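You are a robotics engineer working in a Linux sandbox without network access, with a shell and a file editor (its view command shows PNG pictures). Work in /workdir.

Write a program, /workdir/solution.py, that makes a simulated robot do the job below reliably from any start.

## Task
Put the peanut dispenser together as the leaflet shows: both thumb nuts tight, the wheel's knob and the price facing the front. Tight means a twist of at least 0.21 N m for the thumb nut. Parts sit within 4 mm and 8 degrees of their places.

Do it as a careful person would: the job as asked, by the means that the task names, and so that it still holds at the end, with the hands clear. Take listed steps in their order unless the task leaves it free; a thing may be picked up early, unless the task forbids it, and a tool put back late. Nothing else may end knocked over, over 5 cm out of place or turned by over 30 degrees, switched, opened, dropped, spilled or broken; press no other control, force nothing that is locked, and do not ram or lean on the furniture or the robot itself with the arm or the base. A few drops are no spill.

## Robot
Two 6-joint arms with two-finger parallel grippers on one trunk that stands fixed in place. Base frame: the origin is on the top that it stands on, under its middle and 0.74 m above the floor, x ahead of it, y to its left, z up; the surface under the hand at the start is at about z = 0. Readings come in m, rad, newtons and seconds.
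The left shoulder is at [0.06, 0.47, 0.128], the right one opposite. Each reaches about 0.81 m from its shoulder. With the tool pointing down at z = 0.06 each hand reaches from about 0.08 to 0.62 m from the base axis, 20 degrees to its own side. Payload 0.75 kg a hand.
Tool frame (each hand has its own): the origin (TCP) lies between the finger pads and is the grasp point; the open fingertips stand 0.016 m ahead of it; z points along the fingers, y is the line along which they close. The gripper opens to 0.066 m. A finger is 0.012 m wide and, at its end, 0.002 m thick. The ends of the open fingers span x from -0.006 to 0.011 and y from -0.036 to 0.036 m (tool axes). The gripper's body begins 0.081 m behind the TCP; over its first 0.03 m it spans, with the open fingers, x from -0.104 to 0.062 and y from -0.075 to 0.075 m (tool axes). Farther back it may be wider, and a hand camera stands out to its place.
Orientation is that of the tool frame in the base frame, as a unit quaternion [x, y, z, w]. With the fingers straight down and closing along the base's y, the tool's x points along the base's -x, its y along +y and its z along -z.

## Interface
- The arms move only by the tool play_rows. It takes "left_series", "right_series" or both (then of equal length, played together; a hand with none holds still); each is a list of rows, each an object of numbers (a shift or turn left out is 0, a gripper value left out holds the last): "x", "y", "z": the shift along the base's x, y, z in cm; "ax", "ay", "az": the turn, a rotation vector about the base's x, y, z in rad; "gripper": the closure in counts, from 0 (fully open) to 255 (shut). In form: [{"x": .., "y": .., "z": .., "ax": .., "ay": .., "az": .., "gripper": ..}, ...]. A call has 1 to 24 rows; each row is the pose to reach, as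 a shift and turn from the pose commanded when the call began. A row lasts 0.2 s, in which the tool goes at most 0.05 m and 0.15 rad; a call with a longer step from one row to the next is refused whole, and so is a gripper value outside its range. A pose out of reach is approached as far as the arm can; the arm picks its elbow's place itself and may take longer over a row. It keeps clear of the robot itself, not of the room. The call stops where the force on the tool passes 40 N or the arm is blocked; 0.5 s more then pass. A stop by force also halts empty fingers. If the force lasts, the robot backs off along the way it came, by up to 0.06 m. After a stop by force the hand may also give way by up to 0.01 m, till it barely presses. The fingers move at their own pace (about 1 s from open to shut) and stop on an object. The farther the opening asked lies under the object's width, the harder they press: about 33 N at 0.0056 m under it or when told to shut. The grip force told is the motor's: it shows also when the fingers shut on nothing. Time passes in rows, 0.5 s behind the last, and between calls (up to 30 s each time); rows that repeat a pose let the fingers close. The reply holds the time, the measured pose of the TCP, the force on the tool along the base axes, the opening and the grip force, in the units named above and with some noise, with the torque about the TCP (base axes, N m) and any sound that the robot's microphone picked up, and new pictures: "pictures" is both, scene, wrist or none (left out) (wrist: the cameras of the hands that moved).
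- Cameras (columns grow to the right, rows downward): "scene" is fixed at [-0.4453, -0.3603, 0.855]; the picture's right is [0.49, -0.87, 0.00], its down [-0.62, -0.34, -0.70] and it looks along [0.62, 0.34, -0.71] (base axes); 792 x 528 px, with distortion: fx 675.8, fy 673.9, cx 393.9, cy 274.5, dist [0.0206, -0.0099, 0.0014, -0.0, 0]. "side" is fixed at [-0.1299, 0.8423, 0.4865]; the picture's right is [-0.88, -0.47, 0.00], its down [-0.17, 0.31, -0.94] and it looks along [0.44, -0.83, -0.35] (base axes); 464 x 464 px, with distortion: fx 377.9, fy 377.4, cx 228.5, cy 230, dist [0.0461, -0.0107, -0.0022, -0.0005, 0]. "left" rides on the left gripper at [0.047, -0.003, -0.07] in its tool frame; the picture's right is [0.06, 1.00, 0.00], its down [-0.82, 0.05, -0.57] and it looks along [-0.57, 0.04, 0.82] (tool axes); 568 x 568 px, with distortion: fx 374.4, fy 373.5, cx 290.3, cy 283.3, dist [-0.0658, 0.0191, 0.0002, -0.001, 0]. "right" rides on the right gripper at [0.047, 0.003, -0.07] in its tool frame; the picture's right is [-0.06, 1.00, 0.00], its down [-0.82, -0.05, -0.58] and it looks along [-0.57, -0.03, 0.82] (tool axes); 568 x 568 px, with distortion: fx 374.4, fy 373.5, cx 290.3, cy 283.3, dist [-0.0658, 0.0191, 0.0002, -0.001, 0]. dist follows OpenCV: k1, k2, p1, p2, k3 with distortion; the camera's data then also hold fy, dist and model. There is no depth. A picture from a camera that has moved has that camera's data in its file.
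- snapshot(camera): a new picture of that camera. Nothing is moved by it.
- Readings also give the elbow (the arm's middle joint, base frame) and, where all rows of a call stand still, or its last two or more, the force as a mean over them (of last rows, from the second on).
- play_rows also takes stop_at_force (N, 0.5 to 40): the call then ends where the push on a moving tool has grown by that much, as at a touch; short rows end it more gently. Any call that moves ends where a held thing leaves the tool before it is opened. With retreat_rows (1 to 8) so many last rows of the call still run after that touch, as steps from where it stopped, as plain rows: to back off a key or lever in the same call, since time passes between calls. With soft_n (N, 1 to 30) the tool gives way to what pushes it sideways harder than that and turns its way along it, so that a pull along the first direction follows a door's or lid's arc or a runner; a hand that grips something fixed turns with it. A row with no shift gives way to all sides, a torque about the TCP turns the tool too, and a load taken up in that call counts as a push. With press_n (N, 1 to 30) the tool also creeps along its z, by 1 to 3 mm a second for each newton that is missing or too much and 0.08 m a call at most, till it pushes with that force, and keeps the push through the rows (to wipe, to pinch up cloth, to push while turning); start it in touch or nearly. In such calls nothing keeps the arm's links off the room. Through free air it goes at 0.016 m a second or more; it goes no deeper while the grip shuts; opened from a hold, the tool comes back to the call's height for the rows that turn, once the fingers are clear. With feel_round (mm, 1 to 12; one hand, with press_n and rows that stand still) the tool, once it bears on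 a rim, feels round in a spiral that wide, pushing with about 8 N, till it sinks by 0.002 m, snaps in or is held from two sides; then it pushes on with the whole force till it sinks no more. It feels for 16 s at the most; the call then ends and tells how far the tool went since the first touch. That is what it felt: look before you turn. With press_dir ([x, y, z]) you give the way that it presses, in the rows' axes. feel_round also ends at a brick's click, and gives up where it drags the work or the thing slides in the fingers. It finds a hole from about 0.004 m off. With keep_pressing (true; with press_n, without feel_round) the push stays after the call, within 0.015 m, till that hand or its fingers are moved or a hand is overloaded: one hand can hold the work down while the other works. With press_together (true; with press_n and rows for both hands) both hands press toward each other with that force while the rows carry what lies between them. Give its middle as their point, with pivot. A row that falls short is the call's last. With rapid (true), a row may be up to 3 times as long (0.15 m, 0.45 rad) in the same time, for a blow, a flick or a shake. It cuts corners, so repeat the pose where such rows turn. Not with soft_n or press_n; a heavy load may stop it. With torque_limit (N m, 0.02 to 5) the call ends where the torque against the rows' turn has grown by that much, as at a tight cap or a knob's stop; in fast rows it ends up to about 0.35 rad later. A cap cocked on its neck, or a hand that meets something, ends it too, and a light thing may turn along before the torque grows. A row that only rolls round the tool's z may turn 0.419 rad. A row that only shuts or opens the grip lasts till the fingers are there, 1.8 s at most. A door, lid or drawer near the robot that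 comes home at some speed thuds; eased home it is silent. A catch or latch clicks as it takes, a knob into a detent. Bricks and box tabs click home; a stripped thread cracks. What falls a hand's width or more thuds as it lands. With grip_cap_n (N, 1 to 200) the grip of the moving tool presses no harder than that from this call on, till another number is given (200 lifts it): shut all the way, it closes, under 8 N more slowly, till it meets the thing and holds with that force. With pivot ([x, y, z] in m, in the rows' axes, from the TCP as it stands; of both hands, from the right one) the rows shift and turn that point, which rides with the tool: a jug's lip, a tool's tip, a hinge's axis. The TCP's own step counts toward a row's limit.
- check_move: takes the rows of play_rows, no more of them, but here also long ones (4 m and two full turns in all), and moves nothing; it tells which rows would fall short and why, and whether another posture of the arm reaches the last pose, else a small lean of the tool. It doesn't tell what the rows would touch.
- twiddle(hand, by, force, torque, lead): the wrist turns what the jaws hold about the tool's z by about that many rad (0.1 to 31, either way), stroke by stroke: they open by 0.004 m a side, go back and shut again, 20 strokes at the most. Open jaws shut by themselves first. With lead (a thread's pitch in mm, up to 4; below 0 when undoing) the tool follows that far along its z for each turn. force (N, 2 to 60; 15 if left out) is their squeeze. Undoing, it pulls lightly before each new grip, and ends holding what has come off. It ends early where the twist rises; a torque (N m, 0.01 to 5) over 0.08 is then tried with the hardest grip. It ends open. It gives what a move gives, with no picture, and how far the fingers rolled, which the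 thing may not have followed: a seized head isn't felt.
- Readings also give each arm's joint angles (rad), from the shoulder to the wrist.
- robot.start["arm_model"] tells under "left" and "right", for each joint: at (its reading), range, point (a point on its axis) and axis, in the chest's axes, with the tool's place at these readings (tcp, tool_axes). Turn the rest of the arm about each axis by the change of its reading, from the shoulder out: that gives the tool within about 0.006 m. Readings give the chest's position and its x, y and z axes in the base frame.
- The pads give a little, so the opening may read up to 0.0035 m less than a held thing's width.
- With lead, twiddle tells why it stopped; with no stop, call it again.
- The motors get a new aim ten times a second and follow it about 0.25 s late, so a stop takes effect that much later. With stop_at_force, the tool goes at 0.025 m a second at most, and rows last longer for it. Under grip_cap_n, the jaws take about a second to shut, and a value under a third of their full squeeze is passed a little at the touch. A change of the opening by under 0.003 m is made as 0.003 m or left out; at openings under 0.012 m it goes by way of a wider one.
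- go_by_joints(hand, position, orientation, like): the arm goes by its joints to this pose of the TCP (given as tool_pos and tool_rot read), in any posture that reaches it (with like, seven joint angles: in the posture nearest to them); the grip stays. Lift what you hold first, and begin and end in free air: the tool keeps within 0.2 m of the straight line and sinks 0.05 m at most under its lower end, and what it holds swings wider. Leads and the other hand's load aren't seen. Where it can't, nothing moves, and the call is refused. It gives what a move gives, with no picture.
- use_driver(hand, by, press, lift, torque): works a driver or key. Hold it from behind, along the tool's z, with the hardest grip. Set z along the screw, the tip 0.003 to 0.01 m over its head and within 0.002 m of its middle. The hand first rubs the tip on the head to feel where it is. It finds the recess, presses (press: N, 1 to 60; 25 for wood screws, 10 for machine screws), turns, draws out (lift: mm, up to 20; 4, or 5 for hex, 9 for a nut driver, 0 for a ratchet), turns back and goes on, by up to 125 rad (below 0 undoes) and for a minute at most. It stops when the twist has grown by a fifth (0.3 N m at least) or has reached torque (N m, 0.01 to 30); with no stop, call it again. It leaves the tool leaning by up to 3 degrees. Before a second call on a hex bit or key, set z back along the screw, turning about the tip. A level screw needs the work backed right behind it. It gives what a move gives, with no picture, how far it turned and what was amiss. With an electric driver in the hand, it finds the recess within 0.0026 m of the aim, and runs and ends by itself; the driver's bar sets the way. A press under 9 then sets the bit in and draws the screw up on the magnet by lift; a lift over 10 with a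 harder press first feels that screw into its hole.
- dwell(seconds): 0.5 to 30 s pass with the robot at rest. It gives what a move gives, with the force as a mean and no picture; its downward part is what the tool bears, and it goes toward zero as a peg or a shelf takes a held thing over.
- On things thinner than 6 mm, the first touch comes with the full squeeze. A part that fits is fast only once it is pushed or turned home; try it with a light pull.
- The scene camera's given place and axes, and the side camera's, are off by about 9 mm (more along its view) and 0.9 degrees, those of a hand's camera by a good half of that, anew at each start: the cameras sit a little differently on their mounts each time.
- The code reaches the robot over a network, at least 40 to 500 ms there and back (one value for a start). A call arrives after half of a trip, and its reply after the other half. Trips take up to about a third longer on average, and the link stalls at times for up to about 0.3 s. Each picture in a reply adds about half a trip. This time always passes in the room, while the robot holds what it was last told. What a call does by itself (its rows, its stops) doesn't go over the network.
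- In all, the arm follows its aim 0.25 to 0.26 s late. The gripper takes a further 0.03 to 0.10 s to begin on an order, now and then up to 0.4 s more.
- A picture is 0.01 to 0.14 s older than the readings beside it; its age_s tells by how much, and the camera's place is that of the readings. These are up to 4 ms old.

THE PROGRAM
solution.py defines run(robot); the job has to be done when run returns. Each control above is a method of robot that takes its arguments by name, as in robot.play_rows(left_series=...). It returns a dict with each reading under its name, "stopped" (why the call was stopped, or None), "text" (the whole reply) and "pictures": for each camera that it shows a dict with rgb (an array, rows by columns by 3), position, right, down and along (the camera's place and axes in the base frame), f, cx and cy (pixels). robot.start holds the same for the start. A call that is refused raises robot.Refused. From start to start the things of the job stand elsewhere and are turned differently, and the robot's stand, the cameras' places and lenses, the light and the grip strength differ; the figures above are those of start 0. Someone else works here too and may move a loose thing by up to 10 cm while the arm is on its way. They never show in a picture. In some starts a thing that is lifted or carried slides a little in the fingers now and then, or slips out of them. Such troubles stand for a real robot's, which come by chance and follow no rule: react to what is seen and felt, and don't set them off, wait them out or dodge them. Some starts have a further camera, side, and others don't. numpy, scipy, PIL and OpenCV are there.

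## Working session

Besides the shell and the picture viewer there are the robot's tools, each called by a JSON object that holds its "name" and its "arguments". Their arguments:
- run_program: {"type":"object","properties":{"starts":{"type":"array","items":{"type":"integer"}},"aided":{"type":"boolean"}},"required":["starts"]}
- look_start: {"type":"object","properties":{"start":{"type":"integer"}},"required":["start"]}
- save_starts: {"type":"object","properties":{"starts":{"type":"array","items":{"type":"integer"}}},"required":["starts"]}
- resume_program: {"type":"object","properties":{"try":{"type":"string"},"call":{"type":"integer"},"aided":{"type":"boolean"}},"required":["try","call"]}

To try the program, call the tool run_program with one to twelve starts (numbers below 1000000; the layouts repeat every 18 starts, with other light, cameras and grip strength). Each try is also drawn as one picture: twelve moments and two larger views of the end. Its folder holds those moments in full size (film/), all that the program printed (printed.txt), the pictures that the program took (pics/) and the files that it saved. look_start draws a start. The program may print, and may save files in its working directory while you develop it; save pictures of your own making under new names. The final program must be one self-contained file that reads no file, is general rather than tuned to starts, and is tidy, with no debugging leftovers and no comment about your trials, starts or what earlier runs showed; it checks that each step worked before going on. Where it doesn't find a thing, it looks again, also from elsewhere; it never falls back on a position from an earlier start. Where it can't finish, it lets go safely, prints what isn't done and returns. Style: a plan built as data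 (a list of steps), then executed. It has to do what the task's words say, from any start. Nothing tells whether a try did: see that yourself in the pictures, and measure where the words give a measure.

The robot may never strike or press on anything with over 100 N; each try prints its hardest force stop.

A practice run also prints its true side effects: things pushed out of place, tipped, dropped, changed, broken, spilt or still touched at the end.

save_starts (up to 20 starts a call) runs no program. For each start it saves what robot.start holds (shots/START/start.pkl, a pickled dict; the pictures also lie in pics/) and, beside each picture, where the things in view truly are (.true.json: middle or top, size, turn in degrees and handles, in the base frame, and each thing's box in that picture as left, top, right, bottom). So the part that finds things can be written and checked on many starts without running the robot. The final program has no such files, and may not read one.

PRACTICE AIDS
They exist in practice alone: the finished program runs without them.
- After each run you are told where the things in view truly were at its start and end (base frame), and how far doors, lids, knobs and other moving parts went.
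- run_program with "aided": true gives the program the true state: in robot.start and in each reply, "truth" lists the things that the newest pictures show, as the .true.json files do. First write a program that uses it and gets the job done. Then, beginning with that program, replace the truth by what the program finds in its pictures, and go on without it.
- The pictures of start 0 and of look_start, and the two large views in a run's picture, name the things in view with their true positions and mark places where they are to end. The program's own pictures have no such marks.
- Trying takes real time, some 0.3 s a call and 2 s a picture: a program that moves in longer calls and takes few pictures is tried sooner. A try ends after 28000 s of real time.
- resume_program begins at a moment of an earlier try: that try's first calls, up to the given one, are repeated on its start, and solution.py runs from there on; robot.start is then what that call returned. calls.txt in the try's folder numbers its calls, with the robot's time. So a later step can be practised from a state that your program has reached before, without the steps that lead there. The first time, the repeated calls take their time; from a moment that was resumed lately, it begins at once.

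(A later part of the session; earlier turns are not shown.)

```bash
cd /workdir && ls && ls runs && wc -l src/* dev/*.py && cat src/10_geometry* src/20_shapes*
```

```text
dev
pics
runs
shots
solution.py
src
start0
v
002_start2
003_start2
004_start2
005_start2
005_start20
006_start0
006_start1
006_start3
006_start5
006_start7
006_start9
007_start2
007_start3
008_start2
008_start3
008_start8
009_start3
010_start3
011_start3
012_start2
012_start3
012_start8
   100 src/10_geometry.py
   220 src/20_shapes.py
   165 src/30_vision.py
   240 src/40_arm.py
    63 src/50_plan.py
   152 src/60_world.py
   119 src/65_finder.py
    52 src/70_calibration.py
   262 src/80_job.py
    45 dev/ba.py
    13 dev/ba2.py
    32 dev/base0.py
    72 dev/base1.py
     9 dev/build.py
    49 dev/common.py
    12 dev/e1.py
    18 dev/e2.py
    31 dev/e3.py
    10 dev/fing0.py
    63 dev/fing1.py
    13 dev/kin0.py
    41 dev/kin1.py
    10 dev/kin2.py
    11 dev/lib.py
    59 dev/models0.py
    16 dev/mont.py
    24 dev/mv.py
    56 dev/opt.py
     9 dev/ov.py
    15 dev/show.py
    10 dev/t1.py
    19 dev/t10.py
     9 dev/t11.py
     8 dev/t2.py
    18 dev/t3.py
    12 dev/t4.py
     3 dev/t5.py
    13 dev/t6.py
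    27 dev/t7.py
    26 dev/t8.py
    14 dev/t9.py
   183 dev/vis0.py
    25 dev/w_exp.py
    15 dev/w_main.py
    16 dev/w_survey.py
    40 dev/wrap.py
  2419 total
"""Assembles the peanut dispenser with two soft arms and their hand cameras.

Every part is known as a small solid model whose edges are fitted to the pictures. Looks at the
dispenser's foot calibrate the arms; looks at the part in the fingers guide each insertion.
Lengths are in mm and angles in rad. A pose is a 4 x 4 matrix, and a twist is a small shift
followed by a rotation vector, both in the pose's own axes.
"""
from dataclasses import dataclass, field
from itertools import product

import cv2
import numpy as np
from scipy.spatial import ConvexHull
from scipy.spatial.transform import Rotation

DEG = np.pi / 180
RANDOM = np.random.default_rng(0)
norm = np.linalg.norm


class Trouble(Exception):
    """Something did not work out; the text says what."""


class Stop(Trouble):
    """A move was cut short."""


# ---------------------------------------------------------------- poses

def rot(vector):
    return cv2.Rodrigues(np.asarray(vector, float))[0]


def rotvec(matrix):
    return Rotation.from_matrix(matrix[:3, :3]).as_rotvec()


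def pose(place=(0, 0, 0), axes=None):
    result = np.eye(4)
    result[:3, 3] = place
    if axes is not None:
        result[:3, :3] = axes
    return result


def turn(x=0, y=0, z=0):
    return pose(axes=rot((x, y, z)))


def flat(x=0, y=0, z=0, yaw=0):
    return pose((x, y, z), rot((0, 0, yaw)))


def inv(frame):
    return pose(-frame[:3, :3].T @ frame[:3, 3], frame[:3, :3].T)


def apply(frame, points):
    return np.asarray(points) @ frame[:3, :3].T + frame[:3, 3]


def twist(vector):
    return pose(vector[:3], rot(vector[3:]))


def untwist(frame):
    return np.r_[frame[:3, 3], rotvec(frame)]


def raised(frame, height):
    return pose((0, 0, height)) @ frame


def heading(frame):
    return np.arctan2(frame[1, 0], frame[0, 0])


def lean(frame):
    return np.arccos(np.clip(frame[2, 2], -1, 1))


def wrap(angle, period=2 * np.pi):
    return (angle + period / 2) % period - period / 2


def blend(start, end, share):
    axes = rot(rotvec(end @ inv(start)) * share) @ start[:3, :3]
    return pose(start[:3, 3] + (end[:3, 3] - start[:3, 3]) * share, axes)


def spread(shift, degrees, about=np.eye(4)):
    """Covariance of a twist whose shifts and turns are independent in the frame `about`."""
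    sigma = np.r_[np.broadcast_to(shift, 3), np.broadcast_to(degrees, 3) * DEG]
    carry = np.zeros((6, 6))
    carry[:3, :3] = carry[3:, 3:] = about[:3, :3]
    carry[:3, 3:] = np.cross(about[:3, 3], about[:3, :3].T).T
    return carry @ np.diag(sigma ** 2) @ carry.T


# ---------------------------------------------------------------- solid models

def box(xs, ys, zs):
    return np.array(list(product(xs, ys, zs)), float)


def rect(a, b, z):
    return np.array([(a, b, z), (-a, b, z), (-a, -b, z), (a, -b, z)], float)


def ring(radius, z, x=0, y=0):
    angles = np.arange(24) * np.pi / 12
    return np.c_[x + radius * np.cos(angles), y + radius * np.sin(angles), np.full(24, z)]


def rod(radius, bottom, top, x=0, y=0):
    return np.r_[ring(radius, bottom, x, y), ring(radius, top, x, y)]


def sides(*loops):
    """The four walls that lie between these rectangles."""
    return [np.concatenate([loop[[i, i - 1]] for loop in loops]) for i in range(4)]


def walls(a, b, bottom, top, thick):
    return sides(*(rect(a - t, b - t, z) for t in (0, thick) for z in (bottom, top)))


def rounded(corners, radius):
    steps = np.arange(4) * np.pi / 6
    octant = np.array([(np.cos(u) * np.cos(v), np.sin(u) * np.cos(v), np.sin(v))
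                       for v in steps[:3] for u in steps] + [(0, 0, 1)])
    middle = corners.mean(0)
    return np.concatenate([c + np.sign(c - middle) * radius * (octant - 1) for c in corners])


def along(a, b, step):
    """Points on the line from a to b, each followed by the line's direction."""
    count = max(1, int(norm(b - a) / step))
    shares = (np.arange(count)[:, None] + 0.5) / count
    return np.c_[a + (b - a) * shares, np.tile((b - a) / norm(b - a), (count, 1))]


class Shape:
    """A union of convex solids, with the edges and drawn outlines that a camera can see on it."""

    def __init__(self, solids, outlines=(), step=1.5):
        self.solids, self.planes = solids, []
        rows = []
        for corners in solids:
            hull = ConvexHull(corners)
            faces = hull.equations
            self.planes.append(faces[np.unique(faces.round(4) + 0.0, axis=0, return_index=True)[1]])
            for f, k in np.ndindex(hull.neighbors.shape):
                g = hull.neighbors[f, k]
                if g > f and faces[f, :3] @ faces[g, :3] < 0.9995:
                    line = along(*corners[np.delete(hull.simplices[f], k)], step)
                    rows.append(np.c_[line, np.tile(np.r_[faces[f, :3], faces[g, :3]], (len(line), 1))])
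        rows = np.concatenate(rows)
        rows = [rows[self.is_edge(*np.split(rows, 4, axis=1))]]
        for loop in outlines:
            for a, b in zip(loop, np.roll(loop, 1, axis=0)):
                rows.append(np.pad(along(a, b, step), ((0, 0), (0, 6))))
        self.points, self.tangents, self.side_a, self.side_b = np.split(np.concatenate(rows), 4, axis=1)
        self.smooth = (self.side_a * self.side_b).sum(1) > 0.83
        self.low, self.high = np.concatenate(solids).min(0), np.concatenate(solids).max(0)
        self.middle = (self.low + self.high) / 2
        self.cloud = self.points[np.unique(self.points // 14, axis=0, return_index=True)[1]]

    def distance(self, points):
        """A close lower bound on how far the points are from the shape."""
        bounds = [np.maximum((points @ planes[:, :3].T + planes[:, 3]).max(1),
                             norm(points - points.clip(solid.min(0), solid.max(0)), axis=1))
                  for solid, planes in zip(self.solids, self.planes)]
        return np.min(bounds, axis=0)

    def inside(self, points):
        return np.any([(points @ p[:, :3].T + p[:, 3]).max(1) < 1e-6 for p in self.planes], axis=0)

    def is_edge(self, points, tangents, side_a, side_b):
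        """Tells the edges of the union from the seams between its solids."""
        out = (side_a + side_b) / norm(side_a + side_b, axis=1, keepdims=True)
        across = np.cross(tangents, out)
        filled = sum(self.inside(points + 0.2 * (np.cos(a) * out + np.sin(a) * across)).astype(int)
                     for a in (np.arange(12) + 0.27) * np.pi / 6)
        smooth = (side_a * side_b).sum(1) > 0.83
        return np.where(smooth, ~self.inside(points + 0.2 * out), (filled != 6) & (filled < 11))

    def hides(self, points, eye, margin=-0.05):
        """Which of the points have a solid between them and the eye."""
        hidden = np.zeros(len(points), bool)
        for planes in self.planes:
            near = points @ planes[:, :3].T + planes[:, 3] - margin
            far = planes[:, :3] @ eye + planes[:, 3] - margin
            cross = near / np.where(near == far, 1e-9, near - far)
            enter = np.where(near > 0, np.where(far > 0, 2, cross), 0).max(1)
            leave = np.where((near <= 0) & (far > 0), cross, 1).min(1)
            hidden |= enter < leave
        return hidden

    def edges(self, eye):
        """The edge points that are seen from the eye, and their tangents."""
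        sight = eye - self.points
        grazing = (sight * self.side_a).sum(1) * (sight * self.side_b).sum(1) < 0
        index = np.flatnonzero(~self.smooth | grazing)
        lifted = self.points[index] + 0.3 * sight[index] / norm(sight[index], axis=1, keepdims=True)
        index = index[~self.hides(lifted, eye)]
        return self.points[index], self.tangents[index]


BOTH = (-1, 1)


def foot_shape():
    solids = [rounded(box((-100, 100), (-70, 70), (2, 14)), 3.5)]
    for s in BOTH:
        solids += [rod(9, 14, 88, 70 * s, 10), rod(3.9, 88, 106.7, 70 * s, 10),
                   box((51 * s, 53.8 * s), (-22.8, 42.8), (14, 18.5))]
        solids += [box((20 * s, 51 * s), (10 + 30 * t, 10 + 32.8 * t), (14, 18.5)) for t in BOTH]
    return Shape(solids + [wall + (-62, -54, 0) for wall in walls(35.8, 8.8, 14, 25.4, 5.1)])


def dish_shape():
    rim = sides(*(rect(a, b, z) for a, b in ((50, 29), (47.1, 23.6)) for z in (0, 18)))
    dividers = [box((23.6 * s, 27.1 * s), (-23.6, 23.6), (4, 18)) for s in BOTH]
    return Shape(rim + dividers + [box((-47.1, 47.1), (-23.6, 23.6), (0, 4))])


def bridge_shape():
    arms = [box((29.9 * s, 85 * s), (-14.9, 14.9), (0, 8)) for s in BOTH]
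    return Shape(walls(29.9, 29.9, 0, 8, 5.3) + arms, [ring(4.7, 8, 70 * s) for s in BOTH])


def spout_shape():
    funnel = sides(rect(24, 24, 27), rect(21.7, 21.7, 27), rect(16.3, 16.3, 0), rect(13.5, 13.5, 0))
    return Shape(walls(28, 28, 26, 42, 3.3) + walls(25, 25, 26, 29, 3.3) + funnel)


def housing_shape():
    solids = [box((28 * s, 24.8 * s), (-28, 28), (8.5, 50)) for s in BOTH]
    solids += [box((-24.8, 24.8), (28 * s, 24.8 * s), (8.5, 30)) for s in BOTH]
    cheek = ((24.8, 30), (4.9, 30), (4.9, 46), (8, 50), (24.8, 50))
    solids += [np.array([(x * s, y * t, z) for x, z in cheek for y in (24.8, 28)]) for s in BOTH for t in BOTH]
    return Shape(solids + walls(24.9, 24.9, 0, 8.5, 3.9))


def wheel_shape():
    """The axle runs along y, with the knob at its negative end."""
    rounds = [rod(14.3, -47.3, -38.3), rod(4, -38.3, 31.4), rod(7, -22.3, 22.3)]
    vanes = [apply(turn(y=k * 60 * DEG), box((-19, 19), (-19.2, 19.2), (-1.5, 1.5))) for k in range(3)]
    return Shape([solid + (0, 0, 17.2) for solid in [apply(turn(x=-90 * DEG), r) for r in rounds] + vanes])


def hopper_shape():
    profile = ((60, 108), (60, 48.2), (24, 8))
    faces = [np.array([(x * u, y * s, z) for x, z in profile for u in BOTH for y in (25, 28)]) for s in BOTH]
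    ends = [np.array([((x - t) * s, y, z) for x, z in profile[k:k + 2] for t in (0, 3) for y in (-25, 25)])
            for s in BOTH for k in (0, 1)]
    labels = [np.array([(x, 28 * s, z) for x, z in ((-40, 63.7), (40, 63.7), (40, 91.4), (-40, 91.4))]) for s in BOTH]
    return Shape(faces + ends + walls(24, 25, 0, 8, 3.5), labels)


def lid_shape():
    return Shape([rounded(box((-61, 61), (-29, 29), (8, 12)), 1.2), box((-56, 56), (-24, 24), (0, 8)),
                  rod(7.5, 12, 21.5), rod(11.4, 21.5, 33.2)])


def board_shape():
    rests = [box((41 * s, 51 * s), (-52, 8), (6, 18)) for s in BOTH]
    return Shape([box((-100, 100), (-62.5, 62.5), (0, 6)), box((-40, 40), (38, 57), (6, 18))] + rests)


def leaflet_shape():
    panel = apply(pose((125, -96.5, 0), rot((60 * DEG, 0, 0))), rect(50, 35, 0) + (0, 51, 0))
    return Shape([np.r_[rect(210, 96, 0), box((-210, 210), (57, 60), [265])]], [panel], step=4)


SHAPES = {
    "foot": foot_shape(),
    "dish": dish_shape(),
    "cup": Shape([np.r_[ring(21, 2), ring(22.5, 40)]], [ring(21.5, 40)]),
    "bridge": bridge_shape(),
    "nut": Shape([rod(14.8, 4, 15)], [ring(4.1, 15)]),
    "spout": spout_shape(),
    "housing": housing_shape(),
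    "wheel": wheel_shape(),
    "hopper": hopper_shape(),
    "lid": lid_shape(),
    "plate": Shape([rounded(box((-30, 30), (-3, 3), (0, 42)), 1.5)]),
    "board": board_shape(),
    "case": Shape([box((-100, 100), (-75, 75), (0, 130))], [rect(100, 24, 130)], step=4),
    "leaflet": leaflet_shape(),
    "unseen": Shape([box((-100, 800), (-700, 700), (-200, 270))], step=100),
    "arm base": Shape([rod(104, 0, 22), rod(66, 22, 160), box((-210, -60), (-50, 50), (0, 50))], step=4),
    "mast": Shape([rod(51, 0, 42), rod(38, 42, 85), np.r_[ring(26, 70), ring(30, 600, -150)]], step=4),
}


class Fingers:
    """The two fingers in the tool frame at a given opening: their outline and the view they block."""

    OUTLINE = np.array([[(-2, 0, 16), (-17, 4.2, -26)], [(-2, 0, 16), (7.8, 0, 16)], [(7.8, 2, 16), (16.6, 19.8, -26)]])
    BODY = np.array([(-2, 0, 16), (7.8, 0, 16), (7.8, 2, 16), (-2, 2, 16), (-27, 7, -54), (-22, 28, -54),
                     (30, 5.6, -42), (20, 26.5, -42), (34, 7, -54), (33, 29, -50), (33, 7, -62), (33, 29, -62)])

    def __init__(self, opening):
        self.opening = opening
        self.middle = np.array([3, 0, 10.0])

    def side(self, points, sign):
        return (points + (0, self.opening / 2, 0)) * (1, sign, 1)

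    def edges(self, eye):
        lines = np.concatenate([along(*self.side(ends, s), 1.2)[1:] for s in BOTH for ends in self.OUTLINE])
        return lines[:, :3], lines[:, 3:]

    def bodies(self):
        return [self.side(self.BODY, s) for s in BOTH]
```

```bash
cd /workdir && cat src/40_arm* src/50_plan*
```

```text
# ---------------------------------------------------------------- the arms

UPPER_ARM, ELBOW_BEND, FOREARM, HAND = np.hypot(300, 60), np.arctan2(60, 300), 300.0, 199.7
REACH = UPPER_ARM + FOREARM - 9
LOWEST = np.array([-2.9, -1.5, 0.45, -1.5, 0.3, -2.98])
HIGHEST = np.array([2.9, 1.17, 2.85, 1.5, 2.13, 2.98])
DOWN = pose(axes=np.diag([-1.0, 1, -1]))
OPEN = 66.0
PARKED = np.array([0, -0.5, 1.75, 0, 1.8, 0])
SLACK = np.array([0.004, 0.008, 0.005, 0.005, 0.005, 0.009])
CALIBRATION_SIGMA = np.r_[np.full(6, 1.7 * DEG), np.array([0.1, 0.2, 0.6, 0.6]) * DEG, [0.8] * 3, [0.4 * DEG] * 3]


def hand_spheres(opening):
    """Spheres (x, y, z, radius) in the tool frame that cover the hand; the first 24 are its fingers."""
    finger = [(0, 1.5, 14, 2), (6, 1.5, 14, 2), (-1, 3, 8, 3.5), (7, 3, 8, 3.5), (-3, 5.5, 0, 5.5), (8, 5.5, 0, 5.5),
              (-5, 8.5, -12, 8), (11, 8.5, -12, 8), (-9, 13, -30, 12), (14, 13, -30, 12),
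              (-13, 18, -53, 16), (18, 18, -53, 16)]
    spheres = [(x, s * (y + opening / 2), z, r) for s in BOTH for x, y, z, r in finger]
    spheres += [(x, y, -96, 18) for x in (-13, 13) for y in range(-66, 67, 22)]
    spheres += [(50, 0, -78, 18), (-55, 0, -130, 25)] + [(-82, y, -128, 29) for y in (-8, 8)]
    return np.array(spheres + [(0, 0, z, 40) for z in (-125, -160, -200)], float)


class Arm:
    """One arm: its kinematics, its errors as learnt from pictures, and its moves.

    Joint angles are those of the motors. `tool` and `joints_for` go between them and the true pose.
    """

    def __init__(self, robot, side):
        self.robot, self.side = robot, side
        start = robot.start
        self.shoulder = (np.array(start["arm_model"][side]["point"][1]) + start["chest position"]) * 1000
        self.errors = np.zeros(len(CALIBRATION_SIGMA))
        self.read(start)
        self.aim, self.anchored = self.joints.copy(), False
        self.bias, self.slack = np.zeros(6), SLACK.copy()
        self.stated_mount = inv(self.forward(self.joints)) @ Picture(start["pictures"][side], self).stated
        self.mount = None
        self.load = None

    def read(self, reply):
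        self.reply = reply
        self.opening = reply[self.side + "_width"] * 1000
        axes = Rotation.from_quat(reply[self.side + "_tool_rot"]).as_matrix()
        self.joints = self.inverse(pose(np.array(reply[self.side + "_tool_pos"]) * 1000, axes))

    # Kinematics

    def links(self, q):
        """Poses of the upper arm, the forearm at the elbow, the wrist and the tool."""
        upper = pose(self.shoulder, rot((0, 0, q[0])) @ rot((0, q[1], 0)))
        fore = upper @ pose((60, 0, 300), rot((0, q[2], 0)))
        wrist = fore @ pose((0, 0, FOREARM), rot((0, 0, q[3])) @ rot((0, q[4], 0)))
        return upper, fore, wrist, wrist @ flat(z=HAND, yaw=q[5])

    def forward(self, q):
        return self.links(q)[3]

    def inverse(self, frame):
        wrist = frame[:3, 3] - frame[:3, 2] * HAND - self.shoulder
        span = np.clip(norm(wrist), 50, UPPER_ARM + FOREARM - 0.01)
        waist, slope = np.arctan2(wrist[1], wrist[0]), np.arctan2(norm(wrist[:2]), wrist[2])
        upper = slope - np.arccos((UPPER_ARM ** 2 + span ** 2 - FOREARM ** 2) / (2 * UPPER_ARM * span)) - ELBOW_BEND
        fore = slope + np.arccos((FOREARM ** 2 + span ** 2 - UPPER_ARM ** 2) / (2 * FOREARM * span))
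        rest = (rot((0, 0, waist)) @ rot((0, fore, 0))).T @ frame[:3, :3]
        return np.array([waist, upper, fore - upper, np.arctan2(rest[1, 2], rest[0, 2]), lean(rest),
                         np.arctan2(rest[2, 1], -rest[2, 0])])

    @staticmethod
    def bend(q, errors):
        """How far the joints truly stand from their motors: a zero offset, and sag under gravity."""
        pitch, weight = q[1] + q[2], 0.63
        forearm_roll = weight * np.sin(pitch) * np.sin(q[4]) * -np.sin(q[3])
        wrist = weight * (np.sin(pitch) * np.cos(q[4]) * np.cos(q[3]) + np.cos(pitch) * np.sin(q[4]))
        elbow = 3.4 * np.sin(pitch)
        torques = np.array([6.2 * np.sin(q[1] + ELBOW_BEND) + elbow, elbow, forearm_roll, wrist])
        return errors[:6] + np.r_[0, errors[6:10] * torques, 0]

    def tool(self, q=None, errors=None):
        q = self.joints if q is None else q
        errors = self.errors if errors is None else errors
        return self.forward(q + self.bend(q, errors)) @ twist(errors[10:])

    def joints_for(self, frame):
        q = self.inverse(frame @ inv(twist(self.errors[10:])))
        return q - self.bend(q, self.errors)

    def ease(self, frame):
        """How far the pose lies within the arm's limits, in rad; below zero it is out of reach."""
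        if norm(frame[:3, 3] - frame[:3, 2] * HAND - self.shoulder) > REACH:
            return -1.0
        q = self.joints_for(frame)
        return min((q - LOWEST).min(), (HIGHEST - q).min())

    def spheres(self, frame, opening, whole=True):
        """Spheres in the base frame that cover the hand at this pose, and with `whole` the forearm."""
        hand = hand_spheres(opening)
        hand[:, :3] = apply(frame, hand[:, :3])
        if not whole:
            return hand
        fore = self.links(self.inverse(frame))[1]
        return np.r_[hand, np.c_[apply(fore, box([0], [0], range(0, 300, 45))), np.full(7, 42)]]

    # Moves

    def play(self, aims, pace=1.0, rest=0, closure=None, **options):
        """Commands the joint angles in turn; `pace` is the share of the top speed."""
        path = [self.aim]
        for aim in aims:
            frames = [self.forward(q) for q in np.linspace(path[-1], aim, 7)]
            steps = [untwist(inv(a) @ b) for a, b in zip(frames, frames[1:])]
            count = int(6 * max(max(norm(step[:3]) / 44, norm(step[3:]) / 0.13) for step in steps) / pace) + 1
            path += list(np.linspace(path[-1], aim, count + 1)[1:])
        path = path[1:] + [path[-1]] * rest
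        while path:
            batch, path = path[:24], path[24:]
            start, rows = self.forward(self.aim), []
            for end in map(self.forward, batch):
                values = np.r_[(end - start)[:3, 3] / 10, rotvec(end @ inv(start))]
                rows.append(dict(zip(("x", "y", "z", "ax", "ay", "az"), values.tolist())))
                if closure is not None:
                    rows[-1]["gripper"] = closure
            before = self.joints  #dev
            self.read(self.robot.play_rows(**{self.side + "_series": rows}, **options))
            record(self, before, batch)  #dev
            self.aim = batch[-1].copy()
            if self.reply["stopped"] or "out of reach" in self.reply["text"]:
                self.aim, self.anchored = self.joints.copy(), False
                notes = [line for line in self.reply["text"].splitlines() if "out of reach" in line]
                raise Stop(f"the {self.side} arm stopped: {self.reply['stopped'] or notes[0]}")

    def anchor(self, q):
        """Commands a pose near the present one outright, since rows only count from the last command."""
        frame = self.forward(q)
        self.read(self.robot.go_by_joints(hand=self.side, position=(frame[:3, 3] / 1000).tolist(),
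                                          orientation=Rotation.from_matrix(frame[:3, :3]).as_quat().tolist(),
                                          like=self.reply[self.side + "_joint angles"]))
        dbg("anchor", (q - self.joints) * 1000, self.reply["text"].splitlines()[0])  #dev
        self.aim, self.anchored = q.copy(), True

    def grip(self, opening):
        closure = int(np.clip(round(255 * (1 - opening / OPEN)), 0, 255))
        self.play([self.aim], rest=3, closure=closure)

    def nudge(self, steps):
        """Moves each joint by its step, making up for its friction; those without a step are left alone."""
        ways = np.sign(steps)
        taut = np.where(ways, self.joints + self.bias + ways * self.slack, self.aim)
        self.play([taut, taut + ways * np.maximum(abs(steps), 0.0012)], 0.4, rest=1)
        self.learn_friction(ways)

    def learn_friction(self, ways):
        """Notes how far each joint that was driven one way or the other stayed behind its aim."""
        surprise = (self.aim - self.joints - self.bias - ways * self.slack) * abs(ways)
        slack = np.clip(self.slack + 0.4 * ways * surprise, 0.3 * SLACK, 3 * SLACK)
        self.bias = np.clip(self.bias + surprise - ways * (slack - self.slack), -0.03, 0.03)
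        self.slack = slack

    def steps_to(self, goal, point, tolerance, span=30, tilt=0.011):
        """The joint steps that take `point` of the tool to where the goal has it, less those too small to matter.

        The wrist sticks and jumps, so it is left alone within `tilt`, and the other joints make up for it.
        A turn about the vertical counts by how far it moves something `span` away.
        """
        def miss(q):
            frame = self.tool(q)
            return np.r_[apply(goal, point) - apply(frame, point), span * rotvec(goal @ inv(frame))[2]]

        wanted, free = self.joints_for(goal), [0, 1, 2, 5]
        wanted[3:5] = np.where(abs(wanted - self.joints)[3:5] > tilt, wanted[3:5], self.joints[3:5])
        levers = np.array([miss(wanted) - miss(wanted + 1e-4 * unit) for unit in np.eye(6)[free]]).T / 1e-4
        wanted[free] += np.linalg.solve(levers, miss(wanted))
        steps = wanted - self.joints
        sideways = norm(levers - np.outer(levers[:, 1], levers[2] / levers[2, 1]), axis=0)
        self.residue = sideways * steps[free]  #dev
        steps[[0, 2, 5]] *= (sideways * abs(steps[free]) > tolerance)[[0, 2, 3]]
        return steps

    def height(self, point):
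        return apply(self.tool(), point)[2]

    def radius(self, point):
        """How far the point sinks for each rad of the shoulder."""
        return norm((apply(self.tool(), point) - self.shoulder)[:2])

    def glide(self, goal, point=np.zeros(3)):
        self.nudge(self.steps_to(goal, point, 0.5))

    def poise(self, goal, point, tolerance, lift, span=30, tries=30):
        """Comes to rest where a swing of the shoulder alone, by `lift` downward, will reach the goal.

        One joint alone moves the hand truly, whereas several together make it wander by a millimetre.
        """
        for _ in range(tries):
            steps = self.steps_to(goal, point, tolerance, span)
            steps[1] -= lift / self.radius(point)
            above = self.height(point) - apply(goal, point)[2] - lift
            dbg("      poise", self.residue, above, steps * 1000, self.bias * 1000, self.slack * 1000)  #dev
            if abs(above) < 2 and abs(steps[1]) * self.radius(point) < 2.5:
                steps[1] = 0
            if not steps.any():
                return True
            self.nudge(steps)
        return False

    def lower(self, goal, point, swing=0.0, stride=3.5):
        """Lowers `point` to the goal with a push of a few newtons at most, and tells how much is left.

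        The first `swing` of the way is the shoulder's alone.
        """
        friction, floor, stalls = (self.bias, self.slack), apply(goal, point)[2], 0
        left = start = self.height(point) - floor
        while left > 0.5 and stalls < 3:
            if start - left < swing:
                steps = np.eye(6)[1] * min(left, stride) / self.radius(point)
            else:
                steps = self.steps_to(raised(goal, max(0, left - stride)), point, 0.4, tilt=0.02)
            steps[1] = max(0, steps[1]) + stalls * 0.003
            self.nudge(steps)
            before, left = left, self.height(point) - floor
            stalls = stalls + 1 if before - left < 0.3 * min(before, stride) else 0
            dbg("      lower", left, (apply(goal, point) - apply(self.tool(), point))[:2], steps * 1000, self.reply[self.side + "_contact_force"])  #dev
            self.bias, self.slack = friction
        return left

    def look(self):
        """A new picture of the hand's camera, with the joint angles that it was taken at."""
        picture = Picture(self.robot.snapshot(camera=self.side)["pictures"][self.side], self)
        if self.mount is None:
            found = fit_fingers(picture, inv(self.stated_mount), self.opening)
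            if found.score < 0.75:
                return None
            self.mount = inv(found.frame)
        for body in Fingers(self.opening).bodies():
            picture.cover(picture.blocked, apply(inv(self.mount), body))
        return picture


# ---------------------------------------------------------------- the plan

@dataclass
class Hold:
    """A way to pinch a part: where, across which width, and along which headings the fingers close."""
    point: tuple
    width: float
    headings: tuple = (0, 180)
    tilts: tuple = (0, -10, 10, -20, 20, -30, 30, -40, 40)
    cost: float = 0.0


ALL_ROUND = tuple(range(0, 360, 30))
HOLDS = {
    "dish": [Hold((0, 0, 12), 58)],
    "cup": [Hold((0, 0, 30), 45, ALL_ROUND)],
    "bridge": [Hold((0, 0, 5), 60)],
    "nut": [Hold((0, 0, 11), 30, ALL_ROUND, (0,))],
    "spout": [Hold((0, 0, 36), 56, (0, 90, 180, 270))],
    "housing": [Hold((0, 0, 34), 56, (90, 270)), Hold((0, 0, 23), 56, cost=0.3)],
    "wheel": [Hold((0, -43.2, 17.2), 28.6, (90, 270))],
    "hopper": [Hold((0, 0, 92), 56)],
    "lid": [Hold((0, 0, 27), 22.8, ALL_ROUND)],
    "plate": [Hold((0, 0, 32), 6), Hold((0, 0, 32), 60, (90, 270), cost=0.5)],
}
SYMMETRY = {"case": 2, "dish": 2, "cup": 12, "bridge": 2, "nut": 12, "spout": 4, "housing": 2, "hopper": 2, "lid": 2}


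@dataclass
class Step:
    """One step of the leaflet. `seat` is the part's place in the frame of the foot, whose front is -y.

    The part enters its `host` at `depth` over the seat; from `snug` over it there is under `play` to either side.
    """
    text: str
    name: str
    seat: tuple
    host: str
    depth: float
    snug: float
    play: float
    torque: float = 0.0

    @property
    def kind(self):
        return self.name.split()[-1]


PLAN = [
    Step("set the dish between the foot's brackets", "dish", (0, 10, 14), "foot", 4.5, 4.5, 0.8),
    Step("stand the cup in the dish", "cup", (0, 10, 18), "dish", 14, 13, 1.2),
    Step("lay the bridge on the posts", "bridge", (0, 10, 88), "foot", 20, 18.5, 0.8),
    Step("tighten the left thumb nut", "left nut", (-70, 10, 96), "foot", 12, 11.5, 0.8, torque=0.35),
    Step("tighten the right thumb nut", "right nut", (70, 10, 96), "foot", 12, 11.5, 0.8, torque=0.35),
    Step("hang the spout in the bridge", "spout", (0, 10, 70), "bridge", 26, 4, 1.5),
    Step("set the housing in the spout", "housing", (0, 10, 104), "spout", 8, 8, 0.8),
    Step("lay the wheel in the notches, knob to the front", "wheel", (0, 10, 120.8), "housing", 35, 19, 1.0),
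    Step("set the hopper in the housing", "hopper", (0, 10, 146), "housing", 8, 8, 0.8),
    Step("put the lid on the hopper", "lid", (0, 10, 246), "hopper", 8, 8, 0.8),
    Step("stand the price plate in its slot, price to the front", "plate", (-62, -54, 14), "foot", 11.4, 11, 0.8),
]
```

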